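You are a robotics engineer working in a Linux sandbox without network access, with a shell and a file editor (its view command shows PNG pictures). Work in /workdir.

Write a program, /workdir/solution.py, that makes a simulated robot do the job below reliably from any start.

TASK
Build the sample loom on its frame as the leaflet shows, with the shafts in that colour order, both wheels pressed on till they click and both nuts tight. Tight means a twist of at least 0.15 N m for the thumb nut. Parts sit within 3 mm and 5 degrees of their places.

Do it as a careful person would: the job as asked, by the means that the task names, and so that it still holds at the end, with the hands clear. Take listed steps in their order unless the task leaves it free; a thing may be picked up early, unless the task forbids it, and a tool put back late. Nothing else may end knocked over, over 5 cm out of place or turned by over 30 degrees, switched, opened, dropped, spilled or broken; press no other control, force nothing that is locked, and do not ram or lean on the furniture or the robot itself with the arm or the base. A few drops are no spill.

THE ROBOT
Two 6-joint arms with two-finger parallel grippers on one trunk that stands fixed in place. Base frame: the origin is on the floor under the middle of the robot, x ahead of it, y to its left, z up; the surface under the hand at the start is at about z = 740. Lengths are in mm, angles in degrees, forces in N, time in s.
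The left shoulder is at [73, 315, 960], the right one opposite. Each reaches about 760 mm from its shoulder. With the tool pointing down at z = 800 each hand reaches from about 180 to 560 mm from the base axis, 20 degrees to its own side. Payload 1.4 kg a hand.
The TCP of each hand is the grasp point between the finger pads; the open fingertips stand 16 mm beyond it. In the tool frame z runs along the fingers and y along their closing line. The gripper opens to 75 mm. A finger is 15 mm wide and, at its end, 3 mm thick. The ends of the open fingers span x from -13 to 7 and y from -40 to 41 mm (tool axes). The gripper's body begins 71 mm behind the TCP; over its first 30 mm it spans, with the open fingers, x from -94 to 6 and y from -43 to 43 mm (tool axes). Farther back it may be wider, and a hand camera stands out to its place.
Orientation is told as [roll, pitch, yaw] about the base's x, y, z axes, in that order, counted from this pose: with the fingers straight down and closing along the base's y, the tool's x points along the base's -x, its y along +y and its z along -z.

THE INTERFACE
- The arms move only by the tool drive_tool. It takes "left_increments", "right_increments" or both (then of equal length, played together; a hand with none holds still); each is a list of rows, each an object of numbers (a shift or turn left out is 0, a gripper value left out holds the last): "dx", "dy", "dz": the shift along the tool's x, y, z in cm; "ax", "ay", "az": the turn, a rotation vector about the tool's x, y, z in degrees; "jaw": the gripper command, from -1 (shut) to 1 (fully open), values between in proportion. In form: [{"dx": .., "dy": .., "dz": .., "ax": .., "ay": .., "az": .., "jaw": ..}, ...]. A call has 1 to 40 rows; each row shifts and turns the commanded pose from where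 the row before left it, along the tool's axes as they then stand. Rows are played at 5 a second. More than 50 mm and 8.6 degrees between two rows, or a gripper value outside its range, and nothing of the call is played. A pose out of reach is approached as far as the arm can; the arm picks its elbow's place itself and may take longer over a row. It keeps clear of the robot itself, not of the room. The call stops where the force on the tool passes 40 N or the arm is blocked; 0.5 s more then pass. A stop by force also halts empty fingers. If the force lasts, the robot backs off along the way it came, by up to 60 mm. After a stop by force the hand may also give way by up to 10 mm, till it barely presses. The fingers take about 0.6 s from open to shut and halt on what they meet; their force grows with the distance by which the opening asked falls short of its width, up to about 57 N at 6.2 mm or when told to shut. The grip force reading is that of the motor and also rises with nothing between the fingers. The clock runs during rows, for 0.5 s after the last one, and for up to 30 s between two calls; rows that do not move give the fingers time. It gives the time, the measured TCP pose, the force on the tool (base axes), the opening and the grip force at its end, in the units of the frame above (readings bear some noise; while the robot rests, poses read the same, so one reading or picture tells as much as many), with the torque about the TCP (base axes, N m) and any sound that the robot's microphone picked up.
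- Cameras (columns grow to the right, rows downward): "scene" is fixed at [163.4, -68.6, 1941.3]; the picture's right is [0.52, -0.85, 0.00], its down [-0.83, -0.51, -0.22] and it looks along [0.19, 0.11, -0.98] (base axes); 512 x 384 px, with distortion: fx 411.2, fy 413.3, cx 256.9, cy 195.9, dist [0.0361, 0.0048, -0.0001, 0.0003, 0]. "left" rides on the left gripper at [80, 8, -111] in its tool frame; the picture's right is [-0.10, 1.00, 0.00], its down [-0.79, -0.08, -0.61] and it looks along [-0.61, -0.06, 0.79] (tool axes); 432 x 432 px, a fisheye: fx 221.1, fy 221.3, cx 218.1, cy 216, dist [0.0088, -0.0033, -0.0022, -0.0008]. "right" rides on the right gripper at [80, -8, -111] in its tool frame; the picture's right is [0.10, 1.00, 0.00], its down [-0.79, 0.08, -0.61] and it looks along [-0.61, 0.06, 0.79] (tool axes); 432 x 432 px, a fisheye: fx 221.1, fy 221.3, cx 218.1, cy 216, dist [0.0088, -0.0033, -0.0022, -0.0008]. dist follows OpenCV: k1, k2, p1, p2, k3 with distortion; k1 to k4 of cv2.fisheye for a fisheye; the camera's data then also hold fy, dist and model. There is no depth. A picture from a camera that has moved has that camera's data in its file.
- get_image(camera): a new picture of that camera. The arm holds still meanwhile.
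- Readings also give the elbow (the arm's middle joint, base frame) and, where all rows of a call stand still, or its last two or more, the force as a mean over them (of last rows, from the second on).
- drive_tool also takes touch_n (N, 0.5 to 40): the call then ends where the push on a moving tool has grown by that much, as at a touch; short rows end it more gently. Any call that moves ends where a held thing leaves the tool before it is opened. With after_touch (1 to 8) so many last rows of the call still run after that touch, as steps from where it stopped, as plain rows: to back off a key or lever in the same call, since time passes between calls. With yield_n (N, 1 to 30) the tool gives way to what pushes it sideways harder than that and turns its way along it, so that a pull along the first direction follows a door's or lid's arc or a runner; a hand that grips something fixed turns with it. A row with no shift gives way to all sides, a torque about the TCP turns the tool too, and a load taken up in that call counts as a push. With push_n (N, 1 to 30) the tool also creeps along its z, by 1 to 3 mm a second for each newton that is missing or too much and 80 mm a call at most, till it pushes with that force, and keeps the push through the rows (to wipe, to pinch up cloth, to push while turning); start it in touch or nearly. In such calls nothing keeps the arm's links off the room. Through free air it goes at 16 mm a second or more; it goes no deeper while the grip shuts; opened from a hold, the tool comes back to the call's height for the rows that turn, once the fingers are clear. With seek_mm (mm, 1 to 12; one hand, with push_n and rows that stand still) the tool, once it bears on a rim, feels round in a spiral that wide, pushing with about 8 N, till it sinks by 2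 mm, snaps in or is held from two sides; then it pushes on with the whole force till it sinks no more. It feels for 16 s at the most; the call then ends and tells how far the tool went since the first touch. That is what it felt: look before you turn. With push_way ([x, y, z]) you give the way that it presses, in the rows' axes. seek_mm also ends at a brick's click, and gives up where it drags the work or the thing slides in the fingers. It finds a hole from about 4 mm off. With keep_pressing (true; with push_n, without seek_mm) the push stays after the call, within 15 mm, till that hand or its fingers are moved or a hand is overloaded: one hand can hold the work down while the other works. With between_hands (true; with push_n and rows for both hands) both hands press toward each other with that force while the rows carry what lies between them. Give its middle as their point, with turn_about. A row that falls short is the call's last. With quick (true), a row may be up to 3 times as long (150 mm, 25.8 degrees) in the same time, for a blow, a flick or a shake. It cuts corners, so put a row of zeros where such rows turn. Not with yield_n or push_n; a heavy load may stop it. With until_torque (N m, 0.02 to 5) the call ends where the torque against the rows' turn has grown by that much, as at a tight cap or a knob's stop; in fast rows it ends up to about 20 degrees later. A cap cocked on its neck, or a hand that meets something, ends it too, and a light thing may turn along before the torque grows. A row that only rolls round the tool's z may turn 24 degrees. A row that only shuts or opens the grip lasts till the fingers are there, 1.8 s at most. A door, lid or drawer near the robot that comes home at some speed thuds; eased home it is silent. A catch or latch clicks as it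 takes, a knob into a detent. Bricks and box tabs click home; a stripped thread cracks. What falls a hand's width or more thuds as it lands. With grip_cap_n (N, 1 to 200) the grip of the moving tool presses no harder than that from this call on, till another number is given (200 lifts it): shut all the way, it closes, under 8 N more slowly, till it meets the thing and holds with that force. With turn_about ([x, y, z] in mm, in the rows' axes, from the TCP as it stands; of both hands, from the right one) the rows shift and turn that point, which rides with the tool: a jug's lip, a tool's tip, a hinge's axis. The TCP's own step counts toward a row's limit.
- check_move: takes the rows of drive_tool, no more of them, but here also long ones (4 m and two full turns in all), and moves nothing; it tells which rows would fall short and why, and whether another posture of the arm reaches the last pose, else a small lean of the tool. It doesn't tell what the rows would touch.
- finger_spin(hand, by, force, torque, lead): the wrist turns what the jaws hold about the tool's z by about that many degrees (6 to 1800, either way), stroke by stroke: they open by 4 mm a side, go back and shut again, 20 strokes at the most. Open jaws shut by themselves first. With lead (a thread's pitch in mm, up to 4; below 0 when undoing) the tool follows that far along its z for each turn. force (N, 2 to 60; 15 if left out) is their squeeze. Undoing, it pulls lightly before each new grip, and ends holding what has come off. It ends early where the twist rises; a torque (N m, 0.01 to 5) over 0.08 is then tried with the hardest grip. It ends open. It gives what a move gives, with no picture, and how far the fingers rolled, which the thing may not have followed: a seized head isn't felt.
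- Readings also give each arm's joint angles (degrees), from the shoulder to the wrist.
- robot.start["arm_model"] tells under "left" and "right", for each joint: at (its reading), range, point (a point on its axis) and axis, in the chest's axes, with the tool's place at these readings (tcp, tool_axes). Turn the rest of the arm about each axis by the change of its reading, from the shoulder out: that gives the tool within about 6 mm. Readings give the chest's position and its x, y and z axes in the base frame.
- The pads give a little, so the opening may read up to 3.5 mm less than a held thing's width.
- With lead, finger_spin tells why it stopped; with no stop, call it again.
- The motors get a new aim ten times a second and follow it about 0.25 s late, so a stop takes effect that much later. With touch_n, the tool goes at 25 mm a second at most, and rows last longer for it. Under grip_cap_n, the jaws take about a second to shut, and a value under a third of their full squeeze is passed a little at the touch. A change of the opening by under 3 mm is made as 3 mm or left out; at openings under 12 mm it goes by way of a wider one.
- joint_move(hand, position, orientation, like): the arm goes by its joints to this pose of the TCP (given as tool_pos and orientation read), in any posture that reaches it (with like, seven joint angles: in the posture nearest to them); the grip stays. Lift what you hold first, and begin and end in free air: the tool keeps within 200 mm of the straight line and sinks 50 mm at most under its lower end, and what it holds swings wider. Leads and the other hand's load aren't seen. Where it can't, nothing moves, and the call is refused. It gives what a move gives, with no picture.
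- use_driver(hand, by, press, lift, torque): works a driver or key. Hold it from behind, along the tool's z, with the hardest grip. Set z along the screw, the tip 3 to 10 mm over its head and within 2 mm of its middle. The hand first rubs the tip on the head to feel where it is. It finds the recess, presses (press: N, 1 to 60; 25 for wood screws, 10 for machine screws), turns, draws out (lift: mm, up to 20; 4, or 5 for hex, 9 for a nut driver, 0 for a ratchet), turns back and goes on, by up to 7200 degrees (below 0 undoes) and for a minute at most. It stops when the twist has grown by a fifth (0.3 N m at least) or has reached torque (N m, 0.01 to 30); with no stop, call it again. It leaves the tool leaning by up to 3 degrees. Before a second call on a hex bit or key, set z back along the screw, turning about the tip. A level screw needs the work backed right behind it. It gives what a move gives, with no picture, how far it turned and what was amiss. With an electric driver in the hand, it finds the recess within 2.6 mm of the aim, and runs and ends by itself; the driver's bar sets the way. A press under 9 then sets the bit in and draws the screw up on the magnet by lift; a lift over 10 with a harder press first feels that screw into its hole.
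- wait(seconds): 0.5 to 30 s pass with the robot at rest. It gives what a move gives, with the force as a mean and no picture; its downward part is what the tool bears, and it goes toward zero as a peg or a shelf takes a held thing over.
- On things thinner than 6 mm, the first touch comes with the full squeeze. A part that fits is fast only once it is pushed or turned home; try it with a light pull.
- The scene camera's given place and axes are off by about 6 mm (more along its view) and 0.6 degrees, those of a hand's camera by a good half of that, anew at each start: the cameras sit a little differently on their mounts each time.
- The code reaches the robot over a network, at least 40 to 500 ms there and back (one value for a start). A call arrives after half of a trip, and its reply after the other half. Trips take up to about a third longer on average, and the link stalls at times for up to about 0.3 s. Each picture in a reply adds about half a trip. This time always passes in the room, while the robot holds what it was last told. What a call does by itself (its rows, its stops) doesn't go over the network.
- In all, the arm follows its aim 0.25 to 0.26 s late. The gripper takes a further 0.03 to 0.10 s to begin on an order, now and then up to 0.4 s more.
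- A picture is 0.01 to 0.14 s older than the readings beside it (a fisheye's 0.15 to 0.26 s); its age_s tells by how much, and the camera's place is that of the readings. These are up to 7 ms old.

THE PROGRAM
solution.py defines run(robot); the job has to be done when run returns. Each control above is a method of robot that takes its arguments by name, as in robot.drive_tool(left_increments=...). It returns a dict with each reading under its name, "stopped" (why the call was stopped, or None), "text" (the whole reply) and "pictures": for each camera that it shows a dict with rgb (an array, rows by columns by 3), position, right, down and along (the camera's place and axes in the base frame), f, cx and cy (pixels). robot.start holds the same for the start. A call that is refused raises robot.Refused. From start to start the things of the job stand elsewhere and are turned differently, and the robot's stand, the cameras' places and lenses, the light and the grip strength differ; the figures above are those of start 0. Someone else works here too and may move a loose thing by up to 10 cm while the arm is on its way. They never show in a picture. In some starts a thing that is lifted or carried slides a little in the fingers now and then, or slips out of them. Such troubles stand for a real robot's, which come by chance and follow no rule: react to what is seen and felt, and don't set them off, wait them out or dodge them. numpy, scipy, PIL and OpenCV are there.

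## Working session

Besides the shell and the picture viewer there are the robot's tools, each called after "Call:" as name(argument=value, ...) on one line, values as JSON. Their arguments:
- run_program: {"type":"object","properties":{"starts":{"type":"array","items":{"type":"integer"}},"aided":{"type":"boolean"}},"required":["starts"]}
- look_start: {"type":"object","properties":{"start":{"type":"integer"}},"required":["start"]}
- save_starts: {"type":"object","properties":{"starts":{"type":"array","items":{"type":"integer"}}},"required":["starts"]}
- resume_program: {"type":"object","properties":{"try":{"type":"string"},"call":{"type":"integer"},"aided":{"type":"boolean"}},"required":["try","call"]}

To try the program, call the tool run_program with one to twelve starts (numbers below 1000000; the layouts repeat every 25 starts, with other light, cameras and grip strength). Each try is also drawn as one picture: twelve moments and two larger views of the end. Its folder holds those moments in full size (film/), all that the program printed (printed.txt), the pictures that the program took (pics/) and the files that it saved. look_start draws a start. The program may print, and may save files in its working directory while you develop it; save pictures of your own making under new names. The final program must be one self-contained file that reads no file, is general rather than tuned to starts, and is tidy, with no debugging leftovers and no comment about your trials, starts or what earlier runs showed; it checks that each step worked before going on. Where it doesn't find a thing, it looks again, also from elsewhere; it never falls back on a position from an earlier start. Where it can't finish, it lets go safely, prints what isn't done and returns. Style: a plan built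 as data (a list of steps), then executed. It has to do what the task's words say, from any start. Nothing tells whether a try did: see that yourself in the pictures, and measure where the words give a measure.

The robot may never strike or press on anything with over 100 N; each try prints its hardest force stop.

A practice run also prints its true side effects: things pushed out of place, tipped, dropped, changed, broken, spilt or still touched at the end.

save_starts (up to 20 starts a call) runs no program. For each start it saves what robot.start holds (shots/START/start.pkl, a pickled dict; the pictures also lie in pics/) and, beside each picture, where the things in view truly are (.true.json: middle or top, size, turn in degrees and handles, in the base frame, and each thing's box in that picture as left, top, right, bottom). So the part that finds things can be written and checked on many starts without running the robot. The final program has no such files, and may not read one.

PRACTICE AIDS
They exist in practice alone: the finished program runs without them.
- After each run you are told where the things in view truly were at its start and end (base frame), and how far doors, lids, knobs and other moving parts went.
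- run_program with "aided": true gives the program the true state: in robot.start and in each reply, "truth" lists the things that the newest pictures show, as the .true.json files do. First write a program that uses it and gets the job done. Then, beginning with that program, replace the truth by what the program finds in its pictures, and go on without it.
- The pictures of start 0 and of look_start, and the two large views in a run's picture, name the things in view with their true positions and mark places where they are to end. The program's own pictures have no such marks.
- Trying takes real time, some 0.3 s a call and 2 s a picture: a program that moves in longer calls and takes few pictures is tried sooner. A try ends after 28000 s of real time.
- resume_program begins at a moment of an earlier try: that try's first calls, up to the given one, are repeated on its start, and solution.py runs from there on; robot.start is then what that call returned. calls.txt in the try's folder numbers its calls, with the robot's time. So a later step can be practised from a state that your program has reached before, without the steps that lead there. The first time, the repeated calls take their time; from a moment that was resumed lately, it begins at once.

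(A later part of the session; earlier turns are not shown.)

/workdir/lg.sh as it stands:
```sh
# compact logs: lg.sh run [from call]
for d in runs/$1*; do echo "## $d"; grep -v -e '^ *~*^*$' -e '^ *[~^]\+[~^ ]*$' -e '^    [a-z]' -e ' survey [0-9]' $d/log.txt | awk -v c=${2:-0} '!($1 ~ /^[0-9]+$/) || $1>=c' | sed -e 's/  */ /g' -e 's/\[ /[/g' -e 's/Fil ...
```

Call:
run_program(starts=[25,55,75,103])

```text
start 25: the program ran to its end; ended at 380 s after 183 calls; force stops 0; side effects: none; picture: runs/022_start25/film.png
truly, at the start (base frame, mm): heddle shaft middle [336.0, 327.0, 846.0], turned -90.0 degrees; heddle shaft middle [378.0, 327.0, 846.0], turned -90.0 degrees; heddle shaft middle [420.0, 327.0, 846.0], turned -90.0 degrees; heddle shaft middle [462.0, 327.0, 846.0], turned -90.0 degrees; reed middle [294.0, 327.0, 798.0], turned -90.0 degrees; castle post middle [540.0, 415.0, 848.0], turned -90.0 degrees; beater arm middle [540.0, 360.0, 818.0], turned -90.0 degrees; castle post middle [540.0, 250.0, 848.0], turned 90.0 degrees; beater arm middle [540.0, 305.0, 818.0], turned 90.0 degrees; apron roller middle [291.0, -337.0, 767.0], turned 180.0 degrees; cross beam middle [406.0, -330.0, 757.0], turned -90.0 degrees; apron roller middle [351.0, -337.0, 767.0], turned 180.0 degrees; cross beam middle [458.0, -330.0, 757.0], turned -90.0 degrees; beater cap middle [511.0, -330.0, 765.0], turned -90.0 degrees; castle top middle [584.0, -330.0, 764.0], turned -90.0 degrees; ratchet wheel middle [315.0, 187.0, 772.0], turned 0.0 degrees
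truly, at the end (base frame, mm): heddle shaft middle [336.0, 327.0, 846.0], turned -90.0 degrees; heddle shaft middle [378.0, 327.0, 846.0], turned -90.0 degrees; heddle shaft middle [420.0, 327.0, 846.0], turned -90.0 degrees; heddle shaft middle [462.0, 327.0, 846.0], turned -90.0 degrees; reed middle [294.0, 327.0, 798.0], turned -90.0 degrees; castle post middle [540.0, 415.0, 848.0], turned -90.0 degrees; beater arm middle [540.0, 360.0, 818.0], turned -90.0 degrees; castle post middle [540.0, 250.0, 848.0], turned 90.0 degrees; beater arm middle [540.0, 305.0, 818.0], turned 90.0 degrees; apron roller middle [291.0, -336.0, 767.0], turned 180.0 degrees; cross beam middle [283.0, 0.0, 849.0], turned -90.0 degrees; apron roller middle [351.0, -336.0, 767.0], turned 180.0 degrees; cross beam middle [581.0, 0.0, 849.0], turned -90.0 degrees; beater cap middle [511.0, -330.0, 765.0], turned -90.0 degrees; castle top middle [584.0, -330.0, 764.0], turned -90.0 degrees; ratchet wheel middle [315.0, 187.0, 772.0], turned 0.0 degrees

start 55: the program ran to its end; ended at 1149 s after 500 calls; force stops 0; side effects: sl heald blue on the floor; picture: runs/022_start55/film.png
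truly, at the start (base frame, mm): heddle shaft middle [325.0, 225.0, 846.0], turned -89.0 degrees; heddle shaft middle [367.0, 226.0, 846.0], turned -89.0 degrees; heddle shaft middle [409.0, 227.0, 846.0], turned -89.0 degrees; heddle shaft middle [451.0, 228.0, 846.0], turned -89.0 degrees; reed middle [283.0, 224.0, 798.0], turned -89.0 degrees; castle post middle [527.0, 317.0, 848.0], turned -89.0 degrees; beater arm middle [528.0, 262.0, 818.0], turned -89.0 degrees; castle post middle [530.0, 152.0, 848.0], turned 91.0 degrees; beater arm middle [529.0, 207.0, 818.0], turned 91.0 degrees; apron roller middle [291.0, -436.0, 767.0], turned -180.0 degrees; cross beam middle [406.0, -430.0, 757.0], turned -90.0 degrees; apron roller middle [351.0, -436.0, 767.0], turned -180.0 degrees; cross beam middle [458.0, -430.0, 757.0], turned -90.0 degrees; beater cap middle [511.0, -430.0, 765.0], turned -90.0 degrees; castle top middle [670.0, -429.0, 756.0], turned 177.0 degrees; ratchet wheel middle [307.0, 85.0, 772.0], turned 1.0 degrees
truly, at the end (base frame, mm): heddle shaft middle [325.0, 225.0, 846.0], turned -89.0 degrees; heddle shaft middle [367.0, 226.0, 846.0], turned -89.0 degrees; heddle shaft middle [409.0, 227.0, 846.0], turned -89.0 degrees; reed middle [283.0, 224.0, 798.0], turned -89.0 degrees; castle post middle [466.0, 23.0, 887.0], turned -95.0 degrees; beater arm middle [528.0, 262.0, 818.0], turned -89.0 degrees; castle post middle [562.0, -158.0, 806.0], turned 94.0 degrees; beater arm middle [529.0, 207.0, 818.0], turned 91.0 degrees; apron roller middle [291.0, -436.0, 767.0], turned -180.0 degrees; cross beam middle [406.0, -430.0, 757.0], turned -90.0 degrees; apron roller middle [351.0, -436.0, 767.0], turned -180.0 degrees; cross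 beam middle [458.0, -430.0, 757.0], turned -90.0 degrees; beater cap middle [511.0, -430.0, 765.0], turned -90.0 degrees; castle top middle [670.0, -429.0, 756.0], turned 177.0 degrees; ratchet wheel middle [307.0, 85.0, 772.0], turned 1.0 degrees; thumb nut middle [468.0, 88.0, 756.0], turned -89.0 degrees

start 75: the program ran to its end; ended at 522 s after 278 calls; force stops 0; side effects: none; picture: runs/022_start75/film.png
truly, at the start (base frame, mm): heddle shaft middle [336.0, 327.0, 846.0], turned -90.0 degrees; heddle shaft middle [378.0, 327.0, 846.0], turned -90.0 degrees; heddle shaft middle [420.0, 327.0, 846.0], turned -90.0 degrees; heddle shaft middle [462.0, 327.0, 846.0], turned -90.0 degrees; reed middle [294.0, 327.0, 798.0], turned -90.0 degrees; castle post middle [540.0, 415.0, 848.0], turned -90.0 degrees; beater arm middle [540.0, 360.0, 818.0], turned -90.0 degrees; castle post middle [540.0, 250.0, 848.0], turned 90.0 degrees; beater arm middle [540.0, 305.0, 818.0], turned 90.0 degrees; apron roller middle [291.0, -336.0, 767.0], turned -180.0 degrees; cross beam middle [406.0, -330.0, 757.0], turned -90.0 degrees; apron roller middle [351.0, -336.0, 767.0], turned -180.0 degrees; cross beam middle [458.0, -330.0, 757.0], turned -90.0 degrees; beater cap middle [511.0, -330.0, 765.0], turned -90.0 degrees; castle top middle [584.0, -330.0, 764.0], turned -90.0 degrees; ratchet wheel middle [315.0, 187.0, 772.0], turned 0.0 degrees
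truly, at the end (base frame, mm): heddle shaft middle [336.0, 327.0, 846.0], turned -90.0 degrees; heddle shaft middle [378.0, 327.0, 846.0], turned -90.0 degrees; heddle shaft middle [420.0, 327.0, 846.0], turned -90.0 degrees; heddle shaft middle [462.0, 327.0, 846.0], turned -90.0 degrees; reed middle [361.0, -1.0, 861.0], turned 90.0 degrees; castle post middle [540.0, 415.0, 848.0], turned -90.0 degrees; beater arm middle [362.0, 113.0, 857.0], turned -90.0 degrees; castle post middle [540.0, 250.0, 848.0], turned 90.0 degrees; beater arm middle [362.0, -113.0, 857.0], turned 92.0 degrees; apron roller middle [291.0, -336.0, 767.0], turned -180.0 degrees; cross beam middle [406.0, -330.0, 757.0], turned -90.0 degrees; apron roller middle [351.0, -336.0, 767.0], turned -180.0 degrees; cross beam middle [458.0, -330.0, 757.0], turned -90.0 degrees; beater cap middle [362.0, 0.0, 927.0], turned 90.0 degrees; castle top middle [584.0, -330.0, 764.0], turned -90.0 degrees; ratchet wheel middle [315.0, 187.0, 772.0], turned 0.0 degrees

start 103: the program ran to its end; ended at 463 s after 269 calls; force stops 0; side effects: none; picture: runs/022_start103/film.png
truly, at the start (base frame, mm): heddle shaft middle [326.0, 240.0, 846.0], turned -91.0 degrees; heddle shaft middle [368.0, 239.0, 846.0], turned -91.0 degrees; heddle shaft middle [410.0, 238.0, 846.0], turned -91.0 degrees; heddle shaft middle [452.0, 238.0, 846.0], turned -91.0 degrees; reed middle [284.0, 240.0, 798.0], turned -91.0 degrees; castle post middle [531.0, 324.0, 848.0], turned -91.0 degrees; beater arm middle [531.0, 269.0, 818.0], turned -91.0 degrees; castle post middle [529.0, 159.0, 848.0], turned 89.0 degrees; beater arm middle [530.0, 214.0, 818.0], turned 89.0 degrees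; apron roller middle [289.0, -451.0, 767.0], turned -180.0 degrees; cross beam middle [404.0, -445.0, 757.0], turned -90.0 degrees; apron roller middle [349.0, -451.0, 767.0], turned -180.0 degrees; cross beam middle [456.0, -445.0, 757.0], turned -90.0 degrees; beater cap middle [509.0, -445.0, 765.0], turned -90.0 degrees; castle top middle [582.0, -445.0, 764.0], turned -90.0 degrees; ratchet wheel middle [303.0, 100.0, 772.0], turned -1.0 degrees
truly, at the end (base frame, mm): heddle shaft middle [326.0, 240.0, 846.0], turned -91.0 degrees; heddle shaft middle [368.0, 239.0, 846.0], turned -91.0 degrees; heddle shaft middle [410.0, 238.0, 846.0], turned -91.0 degrees; heddle shaft middle [452.0, 238.0, 846.0], turned -91.0 degrees; reed middle [284.0, 240.0, 798.0], turned -91.0 degrees; castle post middle [531.0, 324.0, 848.0], turned -91.0 degrees; beater arm middle [531.0, 269.0, 818.0], turned -91.0 degrees; castle post middle [529.0, 159.0, 848.0], turned 89.0 degrees; beater arm middle [530.0, 214.0, 818.0], turned 89.0 degrees; apron roller middle [321.0, -107.0, 798.0], turned -180.0 degrees; cross beam middle [283.0, -100.0, 849.0], turned 90.0 degrees; apron roller middle [540.0, -107.0, 798.0], turned 0.0 degrees; cross beam middle [581.0, -100.0, 849.0], turned -90.0 degrees; beater cap middle [509.0, -445.0, 765.0], turned -90.0 degrees; castle top middle [582.0, -445.0, 764.0], turned -90.0 degrees; ratchet wheel middle [303.0, 100.0, 772.0], turned -1.0 degrees
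```

```bash
cd /workdir && sh lg.sh 022_start55 60 150
```

```text
## runs/022_start55
 64 168s found nut 0.51 [579.9 88.8 740.7] [0. 0.8 0.3]
 69 184s found nut 0.36 [580.3 88.3 740.2] [0. 0.8 0.3]
 74 199s found nut 0.54 [580.4 88.3 740.1] [0. 0.8 0.3]
 78 212s found nut 0.21 [580.4 88.3 739.7] [0. 0.8 0.3]
=== survey call 78 t 212 real 288
('castle top', [263.0, 1.0, 10.0]) ('left nut', [183.0, -140.0, 8.0])
 78 212s chain left c=0.6 p=[-1. 0. 128.] z=[0.6 0. -0.8] y=[0. 1. 0.] |
 83 222s look post 1 share 0.71 seen 85 
 86 227s look post 1 share 0.67 seen 74 
 87 233s closing [1.6 -0.2 -0.1 0. 0.2 0.1] [0.1 0.1 -0. 0.3 -0.1 -0. ]
 91 238s look post 1 share 0.82 seen 51 
 91 238s chain left c=0.0 p=[-2. 0. 126.] z=[0.6 -0. -0.8] y=[-0. 1. -0.] |
 97 252s look post 1 share 0.74 seen 54 
 103 265s look post 2 share 0.65 seen 136 
 103 265s at [[-1.9 0.7] [-1.9 0.9]] [27. 27.] [1. -0.9 -1. ] [-0.1 -0. -0.1 -0.1 0.3 -0.1]
 107 271s look post 2 share 0.69 seen 152 
 107 271s at [[0.9 -1.2] [0.9 -1.4]] [30.9 31.2] [0.6 -0.9 -1.3] [-0.1 0.1 -0.1 0. 0.3 0. ]
 111 277s look post 2 share 0.63 seen 136 
 111 277s at [[-0.7 1.7] [-0.7 1.8]] [25.4 25.3] [1. -0.7 -1.7] [-0. 0.1 -0.4 0.3 0.3 0. ]
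 111 277s enter
 115 285s look post 2 share 0.67 seen 149 
 115 285s at [[-0.1 0.4] [-0.1 0.5]] [12.8 12.8] [0.1 -0. -1.3] [-0. 0.1 -0.4 0.3 0.3 0. ]
 115 285s home
 119 290s look post 2 share 0.62 seen 145 
 119 290s at [[0.3 -0.1] [0.3 -0.1]] [0.8 0.9] [-0.3 -0.3 3.5] [-0. 0.1 -0.4 0.3 0.3 0. ]
 125 298s look post 2 share 0.64 seen 192 
 125 298s released [-0.1 0. 0.6 0. -0. -0. ]
=== left post call 125 t 298 real 442
 125 298s chain left c=0.3 p=[1. 0. 128.] z=[-0.6 0. -0.8] y=[0. -1. 0.] | right c=0.5 p=[1. 0. 92.] z=[1. 0. -0.] y=[0. -1. 0.] | left c=1.2 p=[-1. 0
 130 310s look post 1 share 0.60 seen 63 
 133 316s look post 1 share 0.55 seen 36 
 134 322s closing [-0.5 -0.4 -0.4 -0.1 -0.3 0.1] [0. -0. 0.1 0. -0. 0.1]
 138 328s look post 1 share 0.63 seen 35 
 138 328s chain left c=0.0 p=[1. -0. 128.] z=[-0.6 0. -0.8] y=[0. -1. -0.] | right c=0.7 p=[-4. 0. 94.] z=[0.9 0. -0.3] y=[0. -1. 0.] | left c=1.2 p=[
 143 339s look post 1 share 0.76 seen 60 
 148 348s look post 2 share 0.75 seen 113 
 150 350s look post 1 share 0.74 seen 65 
 153 356s look post 1 share 0.70 seen 56 
 154 362s closing [1.3 0.9 -0.6 -0.1 0.3 0. ] [-0.1 0.1 -0.2 0.4 -0.2 0. ]
 160 369s look post 2 share 0.85 seen 84 
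 160 369s chain right c=0.0 p=[-3. -0. 95.] z=[0.9 0. -0.3] y=[0. -1. -0.] | left c=1.2 p=[-1. 0. 127.] z=[-1. 0. -0.2] y=[0. -1. 0.] |
 164 380s look post 1 share 0.71 seen 43 
 169 391s look post 2 share 0.84 seen 41 WIDE
 171 394s look post 1 share 0.84 seen 16 
 174 399s look post 1 share 0.91 seen 9 
 175 405s closing [0.4 -0.7 -1.6 -0. -0.1 0.2] [-0. 0.1 -0.2 0.2 0.1 -0.2]
 181 412s look post 2 share 0.72 seen 39 
 181 412s chain left c=0.0 p=[1. 0. 127.] z=[-1. -0. -0.1] y=[-0. -1. 0.] |
 185 425s look post 1 share 0.92 seen 24 
 191 439s look post 2 share 0.76 seen 68 
 191 439s at [[-0.2 0.4] [-0.2 0.1]] [29. 29.4] [0.3 -0.3 -0.2] [0.1 0.1 -0.6 0.3 0.3 0.2]
 191 439s enter
 195 447s look post 2 share 0.79 seen 67 
 195 447s at [[-0.4 -1.8] [-0.4 -2.3]] [21.3 21. ] [-0.6 0.5 0.7] [0.1 0.1 -0.6 0.3 0.3 0.2]
 200 455s look post 2 share 0.69 seen 73 
 200 455s at [[0.1 -0.2] [0.1 -0.1]] [30.5 30.6] [-0.1 0.4 0.1] [0.1 0.2 -0.8 0.5 0.3 0.1]
 200 455s enter
 204 463s look post 2 share 0.78 seen 66 
 204 463s at [[-0.1 -1.5] [-0.1 -1.9]] [21.9 21.3] [-1.2 0.1 0.3] [0.1 0.2 -0.8 0.5 0.3 0.1]
 209 472s look post 2 share 0.67 seen 72 
 209 472s at [[0.5 -2.1] [0.5 -2.5]] [26.2 25.6] [0.2 -0.7 0.3] [-0.2 -0.2 -0.9 1.2 -0.3 0.3]
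 213 478s look post 2 share 0.68 seen 76 
 213 478s at [[-0.7 0.2] [-0.7 0.3]] [31.9 31.9] [-0. 0.2 0.1] [-0.2 -0.2 -0.6 0.7 -0.2 0.2]
 213 478s enter
 217 486s look post 2 share 0.81 seen 76 
 217 486s at [[5.2 -2.7] [5.2 -3.1]] [26.4 25.4] [-0.5 -0.4 0.8] [-0.2 -0.2 -0.6 0.7 -0.2 0.2]
 222 495s look post 2 share 0.82 seen 70 WIDE
 222 495s at [[1.5 -0.4] [1.5 -0.1]] [30.7 30.4] [0.2 -0.3 -0.1] [-0.2 0.3 -1.4 1.3 0.1 0.3]
 222 495s enter
 226 502s look post 2 share 0.80 seen 72 
 226 502s at [[3.9 -1. ] [3.9 -2. ]] [26.4 25.7] [-0.3 0.6 0.5] [-0.2 0.3 -1.4 1.3 0.1 0.3]
 231 510s look post 2 share 0.75 seen 76 
 231 510s at [[-0.6 0.5] [-0.6 0.7]] [28.6 28.8] [-0.1 -0.3 -0. ] [-0.2 0.6 -1.9 1.5 0.3 0.3]
 231 510s enter
 235 518s look post 2 share 0.81 seen 71 
 235 518s at [[4.1 -2.6] [4.1 -2.6]] [26.1 24.9] [0.2 -1.1 0.8] [-0.2 0.6 -1.9 1.5 0.3 0.3]
 240 526s look post 2 share 0.82 seen 67 WIDE
 240 526s at [[1.1 0.5] [1.1 0.5]] [31.3 31.2] [0.3 -0.3 0.1] [-0.1 0.6 -1.7 1.3 0.3 0.3]
 240 526s enter
 244 534s look post 2 share 0.85 seen 69 
 244 534s at [[5.5 -0.7] [5.5 -1.3]] [26.5 25.2] [-0.4 0. 0.6] [-0.1 0.6 -1.7 1.3 0.3 0.3]
 245 537s TROUBLE it would not go in
 245 537s chain left c=0.0 p=[1. -0. 127.] z=[-1. 0. -0.2] y=[-0. -1. 0.] |
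 249 545s look post 1 share 0.89 seen 24 
 255 556s look post 2 share 0.79 seen 77 
 255 556s at [[0.1 -0.1] [0.1 -0.2]] [27.7 27.8] [-0.1 -0. 0.1] [0. 0.2 -0.6 0.7 0.1 0.2]
 255 556s enter
 259 564s look post 2 share 0.84 seen 76 
 259 564s at [[-2.4 -0.2] [-2.4 -0.6]] [18.4 18.2] [0.1 -0.3 -0.4] [0. 0.2 -0.6 0.7 0.1 0.2]
 259 564s home
 263 569s look post 2 share 0.84 seen 73 
 263 569s at [[-2. -0.7] [-2. -0.4]] [0.9 0.6] [-1.4 1.1 0.9] [0. 0.2 -0.6 0.7 0.1 0.2]
 269 577s look post 2 share 0.75 seen 107 WIDE
 269 577s released [-1.7 1.3 0.2 -0.9 -0.2 -0.4]
=== right post call 269 t 577 real 1064
 269 577s chain left c=1.1 p=[0. 42. 93.] z=[0. -0.3 -0.9] y=[-1. 0. 0.] | right c=1.3 p=[1. -66. 174.] z=[1. 0. 0.] y=[0. 1. 0.] |
 >> stopped drive_tool stopped in row 2 (left hand): the held thing left the tool; the commanded pose is now the measured one
 273 588s TROUBLE the left arm was stopped: stopped in row 2 (left hand): the held thing left the tool; the commanded pose is now the measured one
 273 588s chain left c=1.1 p=[0. 42. 93.] z=[0. -0.3 -0.9] y=[-1. 0. 0.] | right c=1.3 p=[1. -66. 174.] z=[1. 0. 0.] y=[0. 1. 0.] |
 278 598s look blue 1 share 0.92 seen 65 
 281 603s look blue 1 share 0.83 seen 52 
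 282 609s closing [0.1 0.5 0.8 0. -0.3 0.3] [0.1 0. -0.1 0.1 -0.1 -0.1]
 286 614s look blue 1 share 0.92 seen 53 
 286 614s chain left c=0.0 p=[-0. 42. 92.] z=[0. -0.4 -0.9] y=[-1. 0. -0.] | right c=1.3 p=[1. -66. 174.] z=[1. 0. 0.] y=[0. 1. 0.] |
 293 631s look blue 1 share 0.76 seen 68 
 297 638s look blue 2 share 0.73 seen 170 
 299 642s look blue 1 share 0.80 seen 104 
 302 647s look blue 1 share 0.75 seen 91 
 304 657s closing [-1.2 1.2 -1.2 0. -0.4 -0.1] [0.5 -0.7 0.8 -1.1 0.6 1.3]
 310 664s look blue 2 share 0.71 seen 154 
 310 664s chain right c=0.0 p=[1. -66. 174.] z=[1. -0. -0.] y=[0. 1. -0.] |
 317 683s look blue 1 share 0.82 seen 79 
 323 695s look blue 2 share 0.79 seen 225 
 323 695s at [[4.1 -3.9] [3.9 -3.9]] [147.6 147.3] [0.1 0.3 -0.1] [0.6 -0.3 -0.1 0.2 0.7 -0.2]
 327 702s look blue 2 share 0.77 seen 221 
 327 702s at [[1.1 -2.3] [1.1 -2.3]] [151.6 151. ] [-0.2 0.7 -0.2] [0.8 -0.2 -0.1 0.1 0.9 -0.2]
 331 708s look blue 2 share 0.77 seen 227 
 331 708s at [[0.7 -0.1] [0.1 -0.1]] [148.5 147.8] [0. 0.1 -0.2] [0.8 -0.3 -0.3 0.3 0.8 -0.3]
 331 708s enter
 335 715s look blue 2 share 0.78 seen 231 
 335 715s at [[1. 0.6] [0.9 0.6]] [141.5 139.9] [0.3 -0.3 0.3] [0.8 -0.3 -0.3 0.3 0.8 -0.3]
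 340 724s look blue 2 share 0.79 seen 226 
 340 724s at [[-0. -0.8] [-0.9 -0.8]] [148.8 148.8] [0.1 0.2 -0.2] [0.6 -0.3 -0.2 -0. 0.6 -0.5]
 340 724s enter
 344 731s look blue 2 share 0.78 seen 223 
 344 731s at [[1.6 1. ] [2.6 1. ]] [141.5 139.5] [-0.3 0.1 0.7] [0.6 -0.3 -0.2 -0. 0.6 -0.5]
 349 739s look blue 2 share 0.80 seen 218 
 349 739s at [[2. -2.3] [1.1 -2.3]] [151.5 151.6] [-0.2 0.1 -0.1] [0.7 -0.2 -0.1 -0. 0.5 -0.3]
 353 746s look blue 2 share 0.79 seen 216 
 353 746s at [[0.2 1. ] [0.5 1. ]] [150.8 149.9] [0.1 0.2 -0.2] [0.8 -0.3 0.1 -0.1 0.7 -0.5]
 353 746s enter
 357 753s look blue 2 share 0.75 seen 224 
 357 753s at [[-1.4 2.4] [3. 2.4]] [141.9 139.6] [-0.1 -0.2 0.6] [0.8 -0.3 0.1 -0.1 0.7 -0.5]
 362 761s look blue 2 share 0.80 seen 220 
 362 761s at [[1.4 -1.6] [0.6 -1.6]] [151.6 151.7] [-0.3 -0.3 0.1] [0.7 -0.1 0.1 -0. 0.6 -0.3]
 366 768s look blue 2 share 0.79 seen 221 
 366 768s at [[-1.6 1.2] [-2.3 1.2]] [149.7 149.1] [0. 0.3 -0.5] [0.5 -0. -0. -0.1 0.5 -0.5]
 370 774s look blue 2 share 0.82 seen 223 
 370 774s at [[0.4 -0.8] [0.3 -0.8]] [147.1 148.6] [0. 0.3 0. ] [0.6 -0.1 0. -0.1 0.5 -0.4]
 370 774s enter
 374 782s look blue 2 share 0.78 seen 220 
 374 782s at [[1. 2. ] [1.8 2. ]] [141.3 139.8] [-0.5 0. 0.9] [0.6 -0.1 0. -0.1 0.5 -0.4]
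 379 790s look blue 2 share 0.81 seen 214 
 379 790s at [[2.3 0.6] [0.8 0.6]] [150.1 149.3] [-0. 0.2 -0. ] [0.5 -0.3 0.3 -0.4 0.2 -0.6]
 383 796s look blue 2 share 0.78 seen 215 
 383 796s at [[-0.3 -0.9] [-0.3 -0.9]] [149.8 151. ] [-0.2 -0.3 -0.1] [0.4 -0.3 0.4 -0.5 0.1 -0.4]
 383 796s enter
 387 803s look blue 2 share 0.80 seen 218 
 387 803s at [[4.4 6.5] [3.7 6.5]] [145.7 140.5] [-0.5 0. 0.9] [0.4 -0.3 0.4 -0.5 0.1 -0.4]
 392 811s look blue 2 share 0.80 seen 216 
 392 811s at [[1.5 -0.3] [1.2 -0.3]] [150.7 150.1] [0.1 0.3 -0.6] [0.3 -0.3 0.3 -0.2 0.1 -0.5]
 392 811s enter
 396 819s look blue 2 share 0.78 seen 234 
 396 819s at [[-0.3 1. ] [1.3 1. ]] [136.4 137.6] [0.4 0.1 0.2] [0.3 -0.3 0.3 -0.2 0.1 -0.5]
 396 819s home
 400 826s look blue 2 share 0.83 seen 210 
 400 826s at [[-0.4 2. ] [-0.1 2. ]] [78.9 78.3] [-0.4 -0.4 -0.1] [0.3 -0.3 0.3 -0.2 0.1 -0.5]
 400 826s home
 404 834s look blue 2 share 0.75 seen 163 
 404 834s at [[2. 2.2] [1.8 2.2]] [32.6 30.5] [-1.5 0.1 2.3] [0.3 -0.3 0.3 -0.2 0.1 -0.5]
 404 834s home
 408 840s look blue 2 share 0.76 seen 188 WIDE
 408 840s at [[0.3 2.5] [1.4 2.6]] [22.7 20.1] [-1.5 -0.7 3.8] [0.3 -0.3 0.3 -0.2 0.1 -0.5]
 408 840s home
 412 846s look blue 2 share 0.73 seen 128 WIDE
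 412 846s at [[-1.4 3.4] [-1.6 3.4]] [24. 20.5] [-1.3 -1.3 4.8] [0.3 -0.3 0.3 -0.2 0.1 -0.5]
 412 846s home
 412 846s TROUBLE a straight move is out of the right arm's reach
 412 846s chain right c=0.0 p=[1. -66. 174.] z=[1. -0. 0.2] y=[0. 1. 0.] | left c=0.5 p=[0. 10. 96.] z=[0. -0.9 -0.5] y=[1. 0. 0.] | right c=1.1 p=[-0
 418 865s look blue 1 share 0.92 seen 47 WIDE
 422 872s look blue 2 share 0.48 seen 145 
 424 875s look blue 1 share 0.49 seen 120 
 427 881s look blue 1 share 0.65 seen 49 WIDE
 429 891s closing [1.5 0.5 -0.8 -0.6 0.2 -0. ] [0.1 0.2 -0.3 0.6 0.2 0.1]
 435 899s look blue 2 share 0.71 seen 158 WIDE
 435 899s chain left c=0.0 p=[-1. 5. 101.] z=[-0. -0.8 -0.5] y=[1. -0. 0.] | right c=1.2 p=[1. -66. 173.] z=[1. 0. -0.2] y=[0. 1. 0.] |
 439 908s look blue 1 share 0.47 seen 51 WIDE
 443 915s look blue 2 share 0.78 seen 121 WIDE
 445 918s look blue 1 share 0.83 seen 91 
 448 923s look blue 1 share 0.83 seen 77 
 449 929s closing [-0.8 -1.4 0.7 0. -0.3 0.1] [0.2 -0.3 0.6 -0.1 0. -0.2]
 455 936s look blue 2 share 0.92 seen 108 
 455 936s chain right c=0.0 p=[3. -66. 174.] z=[1. -0. -0.2] y=[0. 1. 0.] |
 458 948s TROUBLE the right hand does not hold it (opening 13 mm)
 463 962s found blue 0.17 [486.7 -101.2 977. ] [0. 1.4 -1.9]
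 466 972s found blue 0.18 [486.7 -101.2 977. ] [0. 1.4 -1.9]
 >> drive_tool heard: thud, thud, thud
 469 984s found blue 0.26 [486.7 -101.2 977. ] [0. 1.4 -1.9]
 473 1012s found blue 0.29 [486.7 -101.2 977.2] [0. 1.4 -1.9]
 478 1037s found blue 0.30 [486.6 -101.2 977.2] [0. 1.4 -1.9]
 478 1037s TROUBLE did not find it
 483 1061s found blue 0.23 [486.6 -101.2 977.2] [0. 1.4 -1.9]
 487 1076s found blue 0.23 [486.7 -101.2 977.2] [0. 1.4 -1.9]
 493 1098s found blue 0.35 [486.7 -101.2 977.2] [0. 1.4 -1.9]
 497 1123s found blue 0.52 [486.8 -101.2 977.1] [0. 1.5 -1.9]
 500 1148s found blue 0.22 [486.8 -101.2 977.1] [0. 1.5 -1.9]
 500 1148s TROUBLE did not find it
Traceback (most recent call last):
<run_path>.Trouble: did not find it
```

```bash
cd /workdir && for s in 25 75 103; do sh lg.sh 022_start$s 45 130 | grep -v -e ' look ' -e 'found nut' -e ' chain ' | sed -e 's/\[[-0-9. ]*\]$//' ; done
```

```text
## runs/022_start25
=== survey call 49 t 109 real 166
('castle top', [177.0, -0.0, 18.0]) ('left nut', [183.0, -140.0, 8.0]) ('right nut', [282.0, -136.0, 8.0])
 58 137s closing [-0.5 -0.1 0.8 0. -0. -0.4] 
 76 172s closing [0.2 -0.4 0.2 0.2 -0. -0.2] 
 92 201s at [[0.1 2.6] [1.5 2.6]] [21.4 22.1] [-0.8 0.9 -0.3] 
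 96 207s at [[1.3 1.4] [1.4 1.4]] [20.6 19.7] [-0.5 0.9 0.4] 
 100 213s at [[1.2 -1. ] [0.4 -1. ]] [19.6 19.8] [-0.5 0.5 -0. ] 
 100 213s enter
 104 219s at [[0.2 -0.7] [0.9 -0.7]] [7.1 9.5] [-0.1 1.2 0.3] 
 104 219s home
 108 223s at [[0.3 -0.5] [1.5 -0.5]] [0.1 1.3] [-1. 0.7 0.3] 
 114 230s released 
=== back beam call 114 t 230 real 395
 124 259s closing [-0.8 0.3 0.2 0.1 0.1 -0.1] 
 >> stopped drive_tool stopped in row 4 (right hand): the held thing left the tool; the commanded pose is now the measured one
 130 268s TROUBLE the right arm was stopped: stopped in row 4 (right hand): the held thing left the tool; the commanded pose is no
 133 271s found beam 0.76 [416. -251. 741.] 
 145 311s closing [-0. 0.2 1. -0.2 -0. -0.1] 
 154 326s TROUBLE found no free way for the left arm
 165 354s at [[1.5 -1. ] [0.3 -1. ]] [18.4 20.8] [0.1 0.3 -0.4] 
 169 361s at [[-0.5 -0.8] [0.2 -0.8]] [19.7 20.5] [0.1 -0.1 -0.4] 
 169 361s enter
 173 368s at [[-0.7 0.3] [-0.3 0.3]] [5.8 4.5] [0.6 0. -0. ] 
 173 368s home
 177 372s at [[-0.6 0.1] [-0.2 0.1]] [0.5 0.5] [0.6 1.1 3.3] 
 183 379s released 
=== front beam call 183 t 379 real 623
## runs/022_start75
=== survey call 50 t 111 real 171
('castle top', [177.0, 0.0, 18.0]) ('left nut', [183.0, -140.0, 8.0]) ('right nut', [281.0, -136.0, 8.0])
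 60 133s closing [0.5 0.7 -1.8 -0.1 0.1 0.1] 
 76 162s at [[-0.9 0.7] [-0.9 0.7]] [29.1 29.1] [-0.2 0.2 -0.2] 
 76 162s enter
 80 168s at [[-0.5 -1.1] [-0.5 -1.1]] [12.8 12.8] [0.2 0.3 0. ] 
 80 168s home
 84 172s at [[-0.7 -0.4] [-0.7 -0.4]] [-2.2 -2.2] [-0.1 -0.7 2.9] 
 90 179s released 
=== left beater arm call 90 t 179 real 298
 103 211s closing [0.1 -1.1 0.8 0.1 -0.1 -0. ] 
 122 249s closing [0.3 0.8 0.5 -0.1 0.2 -0.3] 
 144 290s closing [-0.4 3. 0.5 -0.2 -0.1 0.1] 
 161 321s at [[2.5 1.7] [2.5 1.6]] [27.3 27.3] [-0.4 0.6 -0.1] 
 165 327s at [[1.9 -0.2] [1.9 -0.2]] [29.5 29.5] [0.5 -0. 0.4] 
 169 332s at [[0.6 0.7] [0.6 0.7]] [30.2 30.1] [0.2 0.1 0.2] 
 169 332s enter
 173 339s at [[-0.1 0.1] [-0.1 0.1]] [13.4 13.5] [-0.2 0. 0.1] 
 173 339s home
 177 343s at [[-0.1 -0.2] [-0.1 -0.2]] [0.2 0.4] [-0.5 1.8 4.1] 
 183 350s released 
=== right beater arm call 183 t 350 real 617
 194 377s closing [0.9 -0.5 -0.6 -0. 0.2 -0.2] 
 211 409s at [[1.4 1.4] [2. 1.4]] [99.3 98.6] [1. -0.8 -0.8] 
 215 414s at [[1.4 1.1] [2.8 1.1]] [98.5 98.3] [1.2 -0.5 -0.2] 
 219 420s at [[0.2 -0.5] [0.4 -0.5]] [100.4 100.3] [1.2 -0.5 -0.6] 
 219 420s enter
 223 426s at [[0.3 -0.7] [-0.6 -0.7]] [85.6 85.3] [1. -0.7 -0.6] 
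 223 426s home
 227 433s at [[0.2 -1.1] [-0. -1.1]] [25.6 24.4] [0.4 0.1 -0.8] 
 227 433s home
 231 438s at [[0.5 -0.8] [-0.1 -0.8]] [0.4 -1. ] [0.2 1.4 3.1] 
 237 444s released 
=== reed call 237 t 444 real 789
 248 475s closing [1.3 1. -0.4 -0.2 -0. -0.5] 
 264 504s at [[0.5 -0.4] [1.2 -0.4]] [17.3 18.9] [1. 0.6 -0.5] 
 264 504s enter
 268 511s at [[-0.8 -0. ] [-0.5 -0. ]] [4.4 3.9] [0.1 -0.1 -0.6] 
 268 511s home
 272 514s at [[-0.4 0. ] [-0. 0. ]] [-0.1 0.2] [0.2 0.6 3.2] 
 278 521s released 
=== beater cap call 278 t 521 real 912
## runs/022_start103
=== survey call 65 t 144 real 203
('castle top', [177.0, -0.0, 18.0]) ('left nut', [183.0, -140.0, 8.0]) ('right nut', [313.0, 39.0, 1.0])
 73 161s closing [-0.3 -0.6 -0.2 0. -0. 0.2] 
 88 184s at [[1.2 -2.4] [0.6 -2.4]] [32.9 36.2] [0.1 -0.3 -1.2] 
 92 189s at [[0.4 0.2] [0.9 0.2]] [35.7 36.2] [0.2 -0.4 -0.9] 
 92 189s enter
 96 196s at [[-0.3 -0.6] [-0. -0.6]] [14.8 15.2] [0.7 -0.1 -0.7] 
 96 196s home
 100 199s at [[-0.1 -0.6] [0.1 -0.6]] [0.8 0.6] [-0.2 -0.7 0.3] 
 106 205s released 
=== front roller call 106 t 205 real 311
 116 226s closing [-0.7 -0.6 0.2 -0.1 0. 0.2] 
 133 252s at [[0.8 -1.4] [0.7 -1.4]] [32.5 34.7] [0.2 -0.1 -1.1] 
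 137 257s at [[0.4 -0.4] [0.3 -0.4]] [34.7 35.4] [0.4 0.1 -0.8] 
 137 257s enter
 141 264s at [[0.1 -0.2] [0.5 -0.2]] [15.9 16.6] [-0.1 -0.9 1. ] 
 141 264s home
 145 267s at [[0.4 -0.3] [1.1 -0.3]] [0.5 1.4] [-0.5 -1.2 0.9] 
 151 273s released 
=== back roller call 151 t 273 real 428
 163 303s closing [-0.3 0.3 0.8 0.1 -0.1 -0.1] 
 183 338s closing [0.8 -0.4 0.3 -0. 0. 0. ] 
 199 364s at [[-0.9 0.1] [-1.4 0.1]] [18.3 19.1] [-1.1 1.5 -0. ] 
 199 364s enter
 203 369s at [[-0.2 -1. ] [2.1 -1. ]] [10.8 11.9] [-1.7 2.6 1.4] 
 208 375s at [[-0.6 -0.8] [-0.3 -0.8]] [18.8 18.8] [-1.2 1.8 0.1] 
 208 375s enter
 212 381s at [[-0.3 -0.4] [-0.4 -0.4]] [5.2 5.9] [-1.1 1.6 0.3] 
 212 381s home
 216 383s at [[-0. -0.5] [-0.1 -0.5]] [0. 0.4] [-1.1 1.7 0.8] 
 222 389s released 
=== back beam call 222 t 389 real 660
 232 412s closing [-0.7 0.2 1.4 0.2 0.2 -0.3] 
 247 438s at [[-0.9 -2. ] [-0.2 -2. ]] [19.8 19.6] [0.2 -0.6 -0.4] 
 251 443s at [[0.8 -1. ] [2. -1. ]] [18.9 19.5] [0.1 -0.1 -0.1] 
 255 448s at [[0.1 -0.5] [0.1 -0.5]] [19.8 19.8] [0.3 -0.2 -0.3] 
 255 448s enter
 259 454s at [[-0.5 -0.3] [0.1 -0.3]] [4.5 4.6] [0.5 0.3 0.1] 
 259 454s home
 263 457s at [[-0.6 -0.3] [0.1 -0.3]] [1. 0.] [-1. -0.6 4.3] 
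 269 462s released 
=== front beam call 269 t 462 real 794
```

View /workdir/runs/022_start55/film.png

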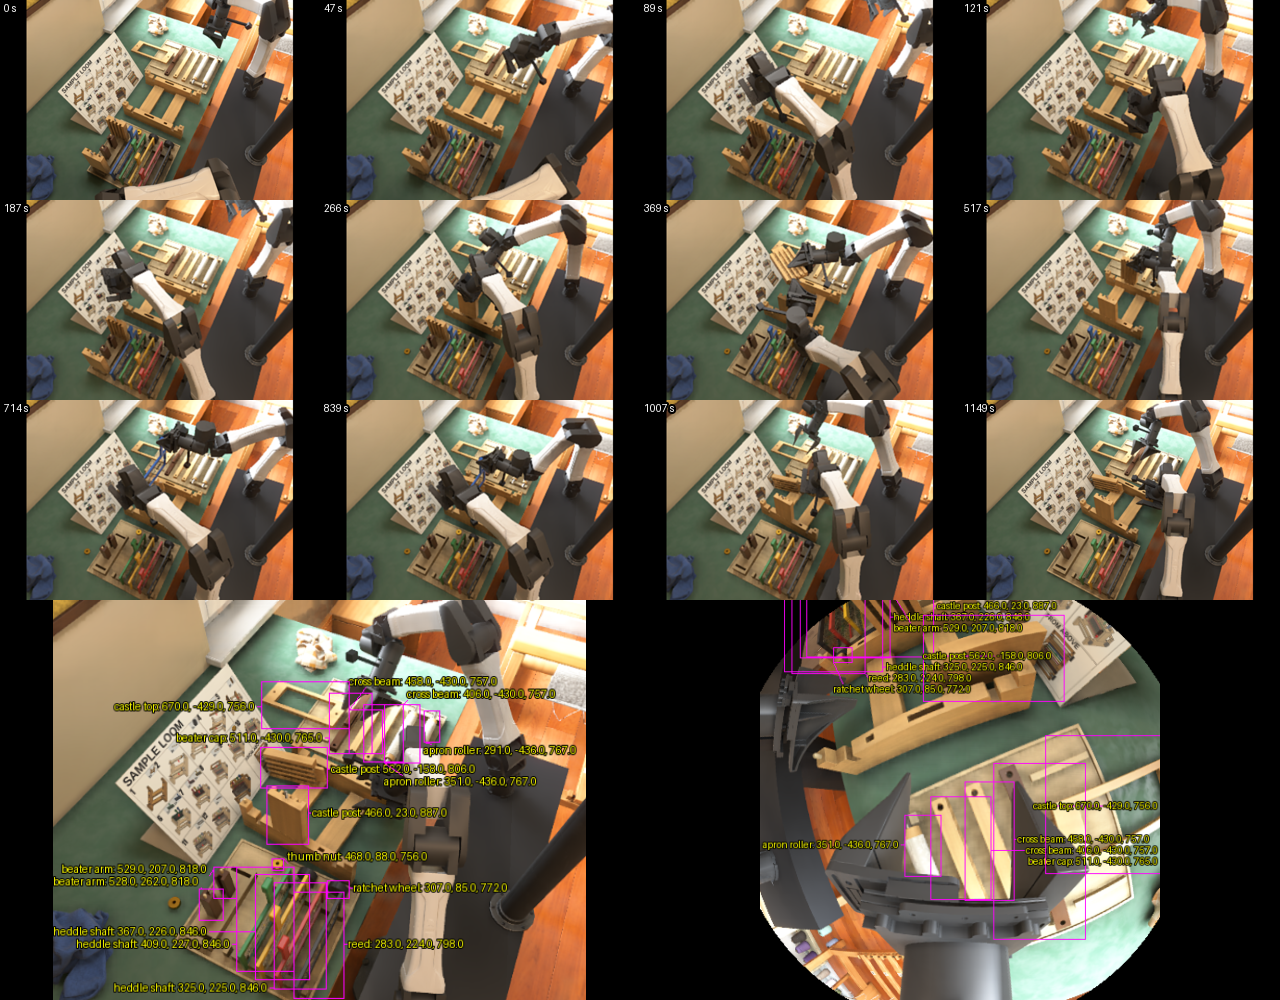

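```bash
cd /workdir && cat zoom2.py && cat zoom.py && ls runs/022_start55/o/*.jpg | sed 's/.*\///' | tr '\n' ' ' | cut -c1-900; sed -n 255,275p runs/022_start55/calls.txt | cut -c1-150
```

```text
from zoom import *
def thing(b,n): return b.fixtures.get(n) or b.parts[n]
def sheet(run,L,size=400,n=4,draw=True,out='v/a.png'):
    ims=[]
    for call,name,pt,mm,*k in L:
        b,arms=load(run,call);a=arms[k[0] if k else 0];t=thing(b,name);b.scene+=[t]*(t not in b.scene)
        pic=Picture(a.lens,functools.partial(hands_mask,arm=a))
        if not isinstance(t.parent,Arm): b.orient(a,pic)
        t.loosen(spread(0.7,0.3));track(b.belief,pic,a.camera,b.scene,[t],0.1)
        im=crop(b,a,apply(t.place,pt),mm,size,draw);cv2.putText(im,f'{call} {name}',(4,14),0,0.5,(255,255,255),1);ims.append(im)
    while len(ims)%n and len(ims)>n: ims.append(ims[0]*0)
    cv2.imwrite(out,np.vstack([np.hstack(ims[i:i+n]) for i in range(0,len(ims),n)]))
if __name__=='__main__': sheet(sys.argv[1],eval(sys.argv[2]),*eval(sys.argv[3]) if len(sys.argv)>3 else ())
# usage: zoom.py run call [point in frame axes] ; zoomed crops round points, with model outlines
import sys; sys.path.insert(0,'src')
from build import *
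exec(open('devrun.py').read())
import glob
def load(run,call):
    class R: start=pickle.load(open('shots/3/start.pkl','rb'))
    b=Builder(R);s,hands=pickle.load(open(f'{sorted(glob.glob(f"runs/{run}*"))[0]}/o/{call:04d}.pkl','rb'));restore(b,s)
    return b,[b.arms[h] for h in hands]
def crop(b,arm,point,mm=30,size=420,draw=True,things=None):
    p=Picture(arm.lens);cam=arm.camera.place
    c=apply(inv(cam),point);d=np.linalg.norm(c);z=c/d
    up=cam[:3,:3].T@Z
    if abs(up@z)>0.93: up=cam[:3,:3].T@X
    x=unit(np.cross(z,up));y=np.cross(z,x)
    g=(np.arange(size)-size/2+0.5)/(size/2)*mm/d
    rays=z+g[None,:,None]*x+g[:,None,None]*y
    px=p.project(rays).astype(np.float32)
    im=cv2.remap(np.ascontiguousarray(p.rgb[:,:,::-1]),px[...,0],px[...,1],cv2.INTER_CUBIC)
    if draw:
        bodies=[(t.shape,t.place) for t in b.scene]
        for k,t in enumerate(b.scene):
            if np.linalg.norm(t.place[:3,3]-point)>330: continue
            rows=t.shape.outline(apply(inv(t.place),cam[:3,3]));P=t.shape.points(rows)
            P=np.vstack([P+s*rows[:,4:7] for s in (-0.8,0,0.8)])
            P=apply(inv(cam)@t.place,P);P=P[(P@z>20)]
            uv=np.c_[P@x,P@y]/(P@z)[:,None]*d/mm*size/2+size/2-0.5
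            ok=((uv>0)&(uv<size-1)).all(1);P=P[ok];uv=uv[ok]
            if not len(P): continue
            dist=cast(bodies,cam,unit(P))[0]
            for u,v in np.round(uv[dist>np.linalg.norm(P,axis=1)-1.5]).astype(int): im[v:v+2,u:u+2]=(0,255,0) if isinstance(t.parent,Arm) else (255,255,0) if t.kind in FIXTURE_AREAS else (255,0,255)
    return im
if __name__=='__main__':
    ims=[]
    for call in eval(sys.argv[2]):
        b,arms=load(sys.argv[1],call)
        for a in arms:
            pic=Picture(a.lens,functools.partial(hands_mask,arm=a));b.orient(a,pic)
        for a in arms:
            for o in b.arms.values():
                if o.load: track(b.belief,Picture(a.lens,functools.partial(hands_mask,arm=a)),a.camera,b.scene,[o.load],0.3)
        for k,pt in eval(sys.argv[3]):
            ims.append(crop(b,arms[k],apply(b.frame.place,pt),*(eval(sys.argv[4]) if len(sys.argv)>4 else ())))
    n=4 if len(ims)>6 or len(ims)==4 else 3
    while len(ims)%n and len(ims)>n: ims.append(ims[0]*0)
    cv2.imwrite('v/a.png',np.vstack([np.hstack(ims[i:i+n]) for i in range(0,len(ims),n)]))
0006.jpg 0009.jpg 0012.jpg 0015.jpg 0018.jpg 0021.jpg 0025.jpg 0028.jpg 0031.jpg 0034.jpg 0037.jpg 0040.jpg 0043.jpg 0046.jpg 0049.jpg 0053.jpg 0058.jpg 0064.jpg 0069.jpg 0074.jpg 0078.jpg 0083.jpg 0086.jpg 0091.jpg 0097.jpg 0103.jpg 0107.jpg 0111.jpg 0115.jpg 0119.jpg 0125.jpg 0130.jpg 0133.jpg 0138.jpg 0143.jpg 0148.jpg 0150.jpg 0153.jpg 0160.jpg 0164.jpg 0169.jpg 0171.jpg 0174.jpg 0181.jpg 0185.jpg 0191.jpg 0195.jpg 0200.jpg 0204.jpg 0209.jpg 0213.jpg 0217.jpg 0222.jpg 0226.jpg 0231.jpg 0235.jpg 0240.jpg 0244.jpg 0249.jpg 0255.jpg 0259.jpg 0263.jpg 0269.jpg 0278.jpg 0281.jpg 0286.jpg 0293.jpg 0297.jpg 0299.jpg 0302.jpg 0310.jpg 0317.jpg 0323.jpg 0327.jpg 0331.jpg 0335.jpg 0340.jpg 0344.jpg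 0349.jpg 0353.jpg 0357.jpg 0362.jpg 0366.jpg 0370.jpg 0374.jpg 0379.jpg 0383.jpg 0387.jpg 0392.jpg 0396.jpg 0400.jpg 0404.jpg 0408.jpg 0412.jpg 0418.jpg 0422.jpg 0424.jpg 0427.jpg 0435.jpg 0439.jpg 
255 557.5 s get_image
256 562.6 s drive_tool
257 564.0 s wait
258 564.4 s get_image
259 564.9 s get_image
260 567.9 s drive_tool
261 569.3 s wait
262 569.8 s get_image
263 570.4 s get_image
264 572.0 s drive_tool
265 573.6 s drive_tool
266 575.9 s drive_tool
267 577.3 s wait
268 577.7 s get_image
269 578.3 s get_image
270 583.2 s drive_tool
271 584.9 s drive_tool
272 586.4 s drive_tool
273 587.6 s joint_move
274 590.0 s drive_tool
275 593.9 s drive_tool
```

```bash
cd /workdir && cat > sh2.py <<'EOF'
import sys,cv2,numpy as np
run=sys.argv[1];ims=[cv2.imread(f'runs/{run}/o/{int(c):04d}.jpg') for c in sys.argv[2].split(',')]
s=float(sys.argv[3]) if len(sys.argv)>3 else 0.6
cols=int(sys.argv[4]) if len(sys.argv)>4 else 2
tiles=[]
for c,im in zip(sys.argv[2].split(','),ims):
    for k in range(im.shape[1]//864):
        t=cv2.resize(im[:,k*864:(k+1)*864],None,fx=s,fy=s,interpolation=cv2.INTER_AREA);cv2.putText(t,f'{c}.{k}',(4,16),0,0.55,(0,255,255),2);tiles.append(t)
while len(tiles)%cols: tiles.append(tiles[0]*0)
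cv2.imwrite('v/a.png',np.vstack([np.hstack(tiles[i:i+cols]) for i in range(0,len(tiles),cols)]))
EOF
python3 sh2.py 022_start55 195,263,269 0.75
```

```text
(no output)
```

View /workdir/v/a.png

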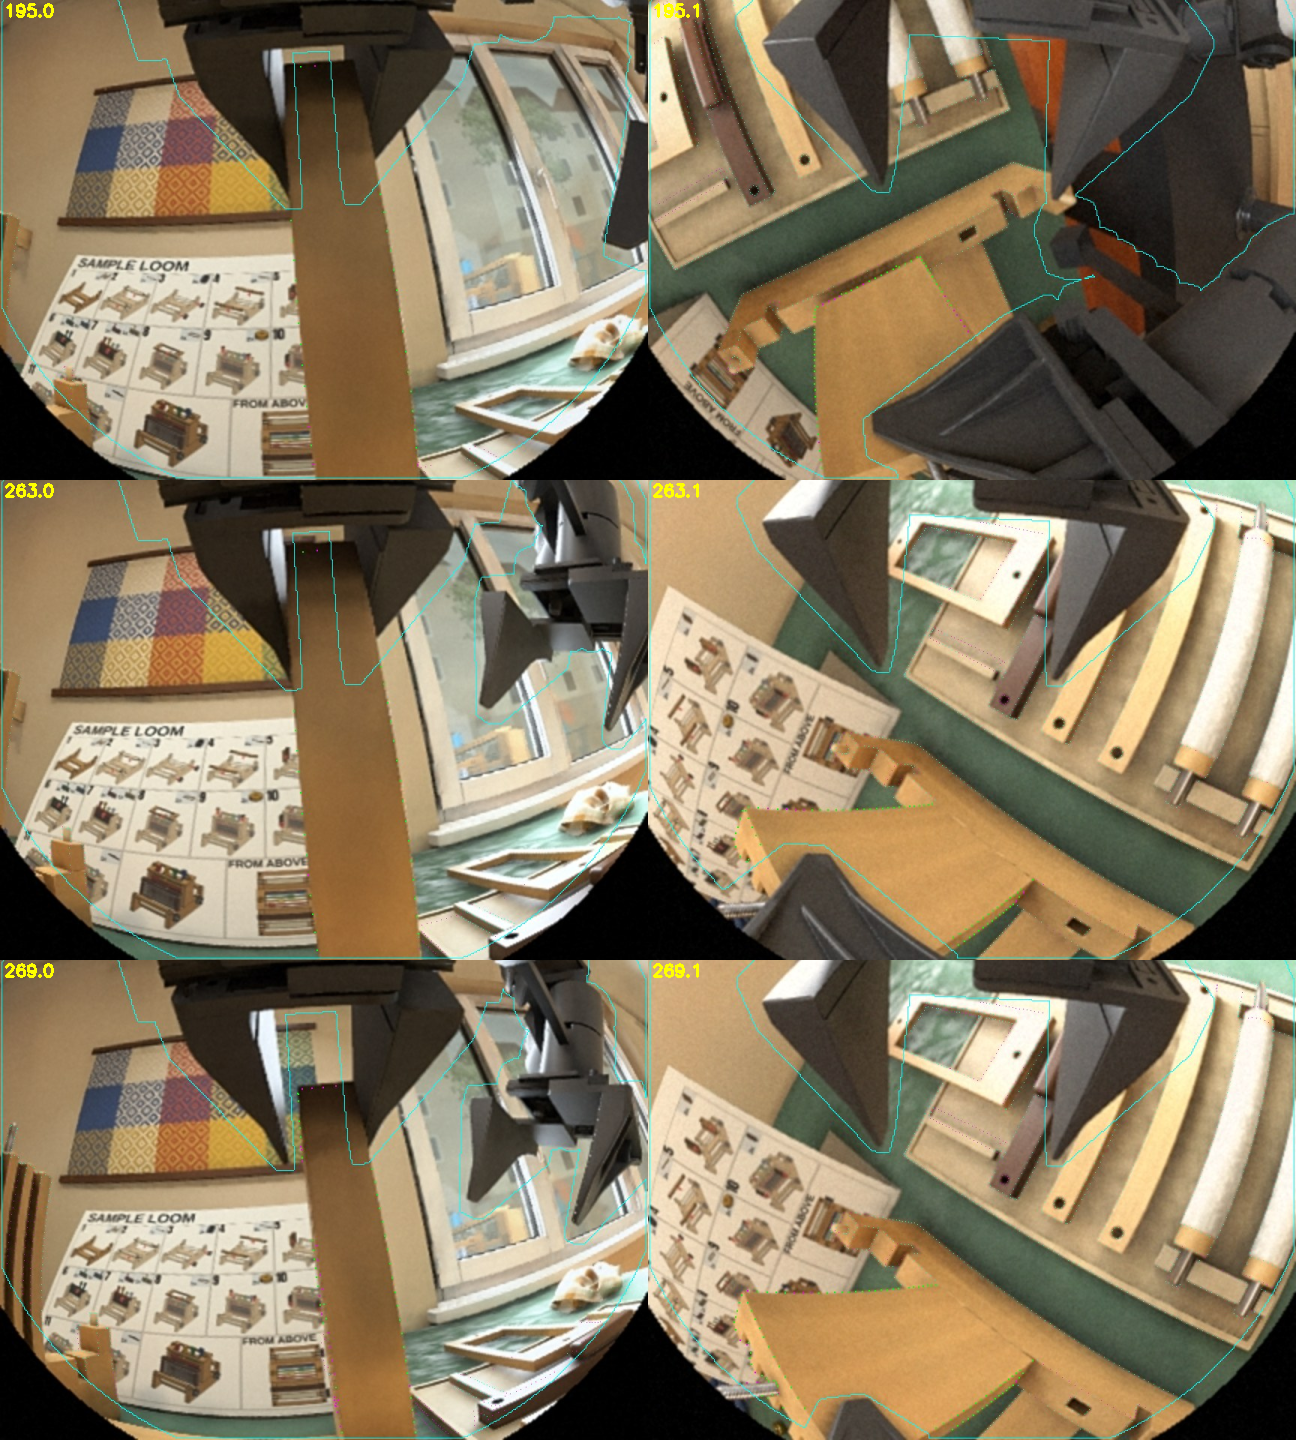

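```bash
cd /workdir && python3 sh2.py 022_start55 335,412 0.75
```

```text
(no output)
```

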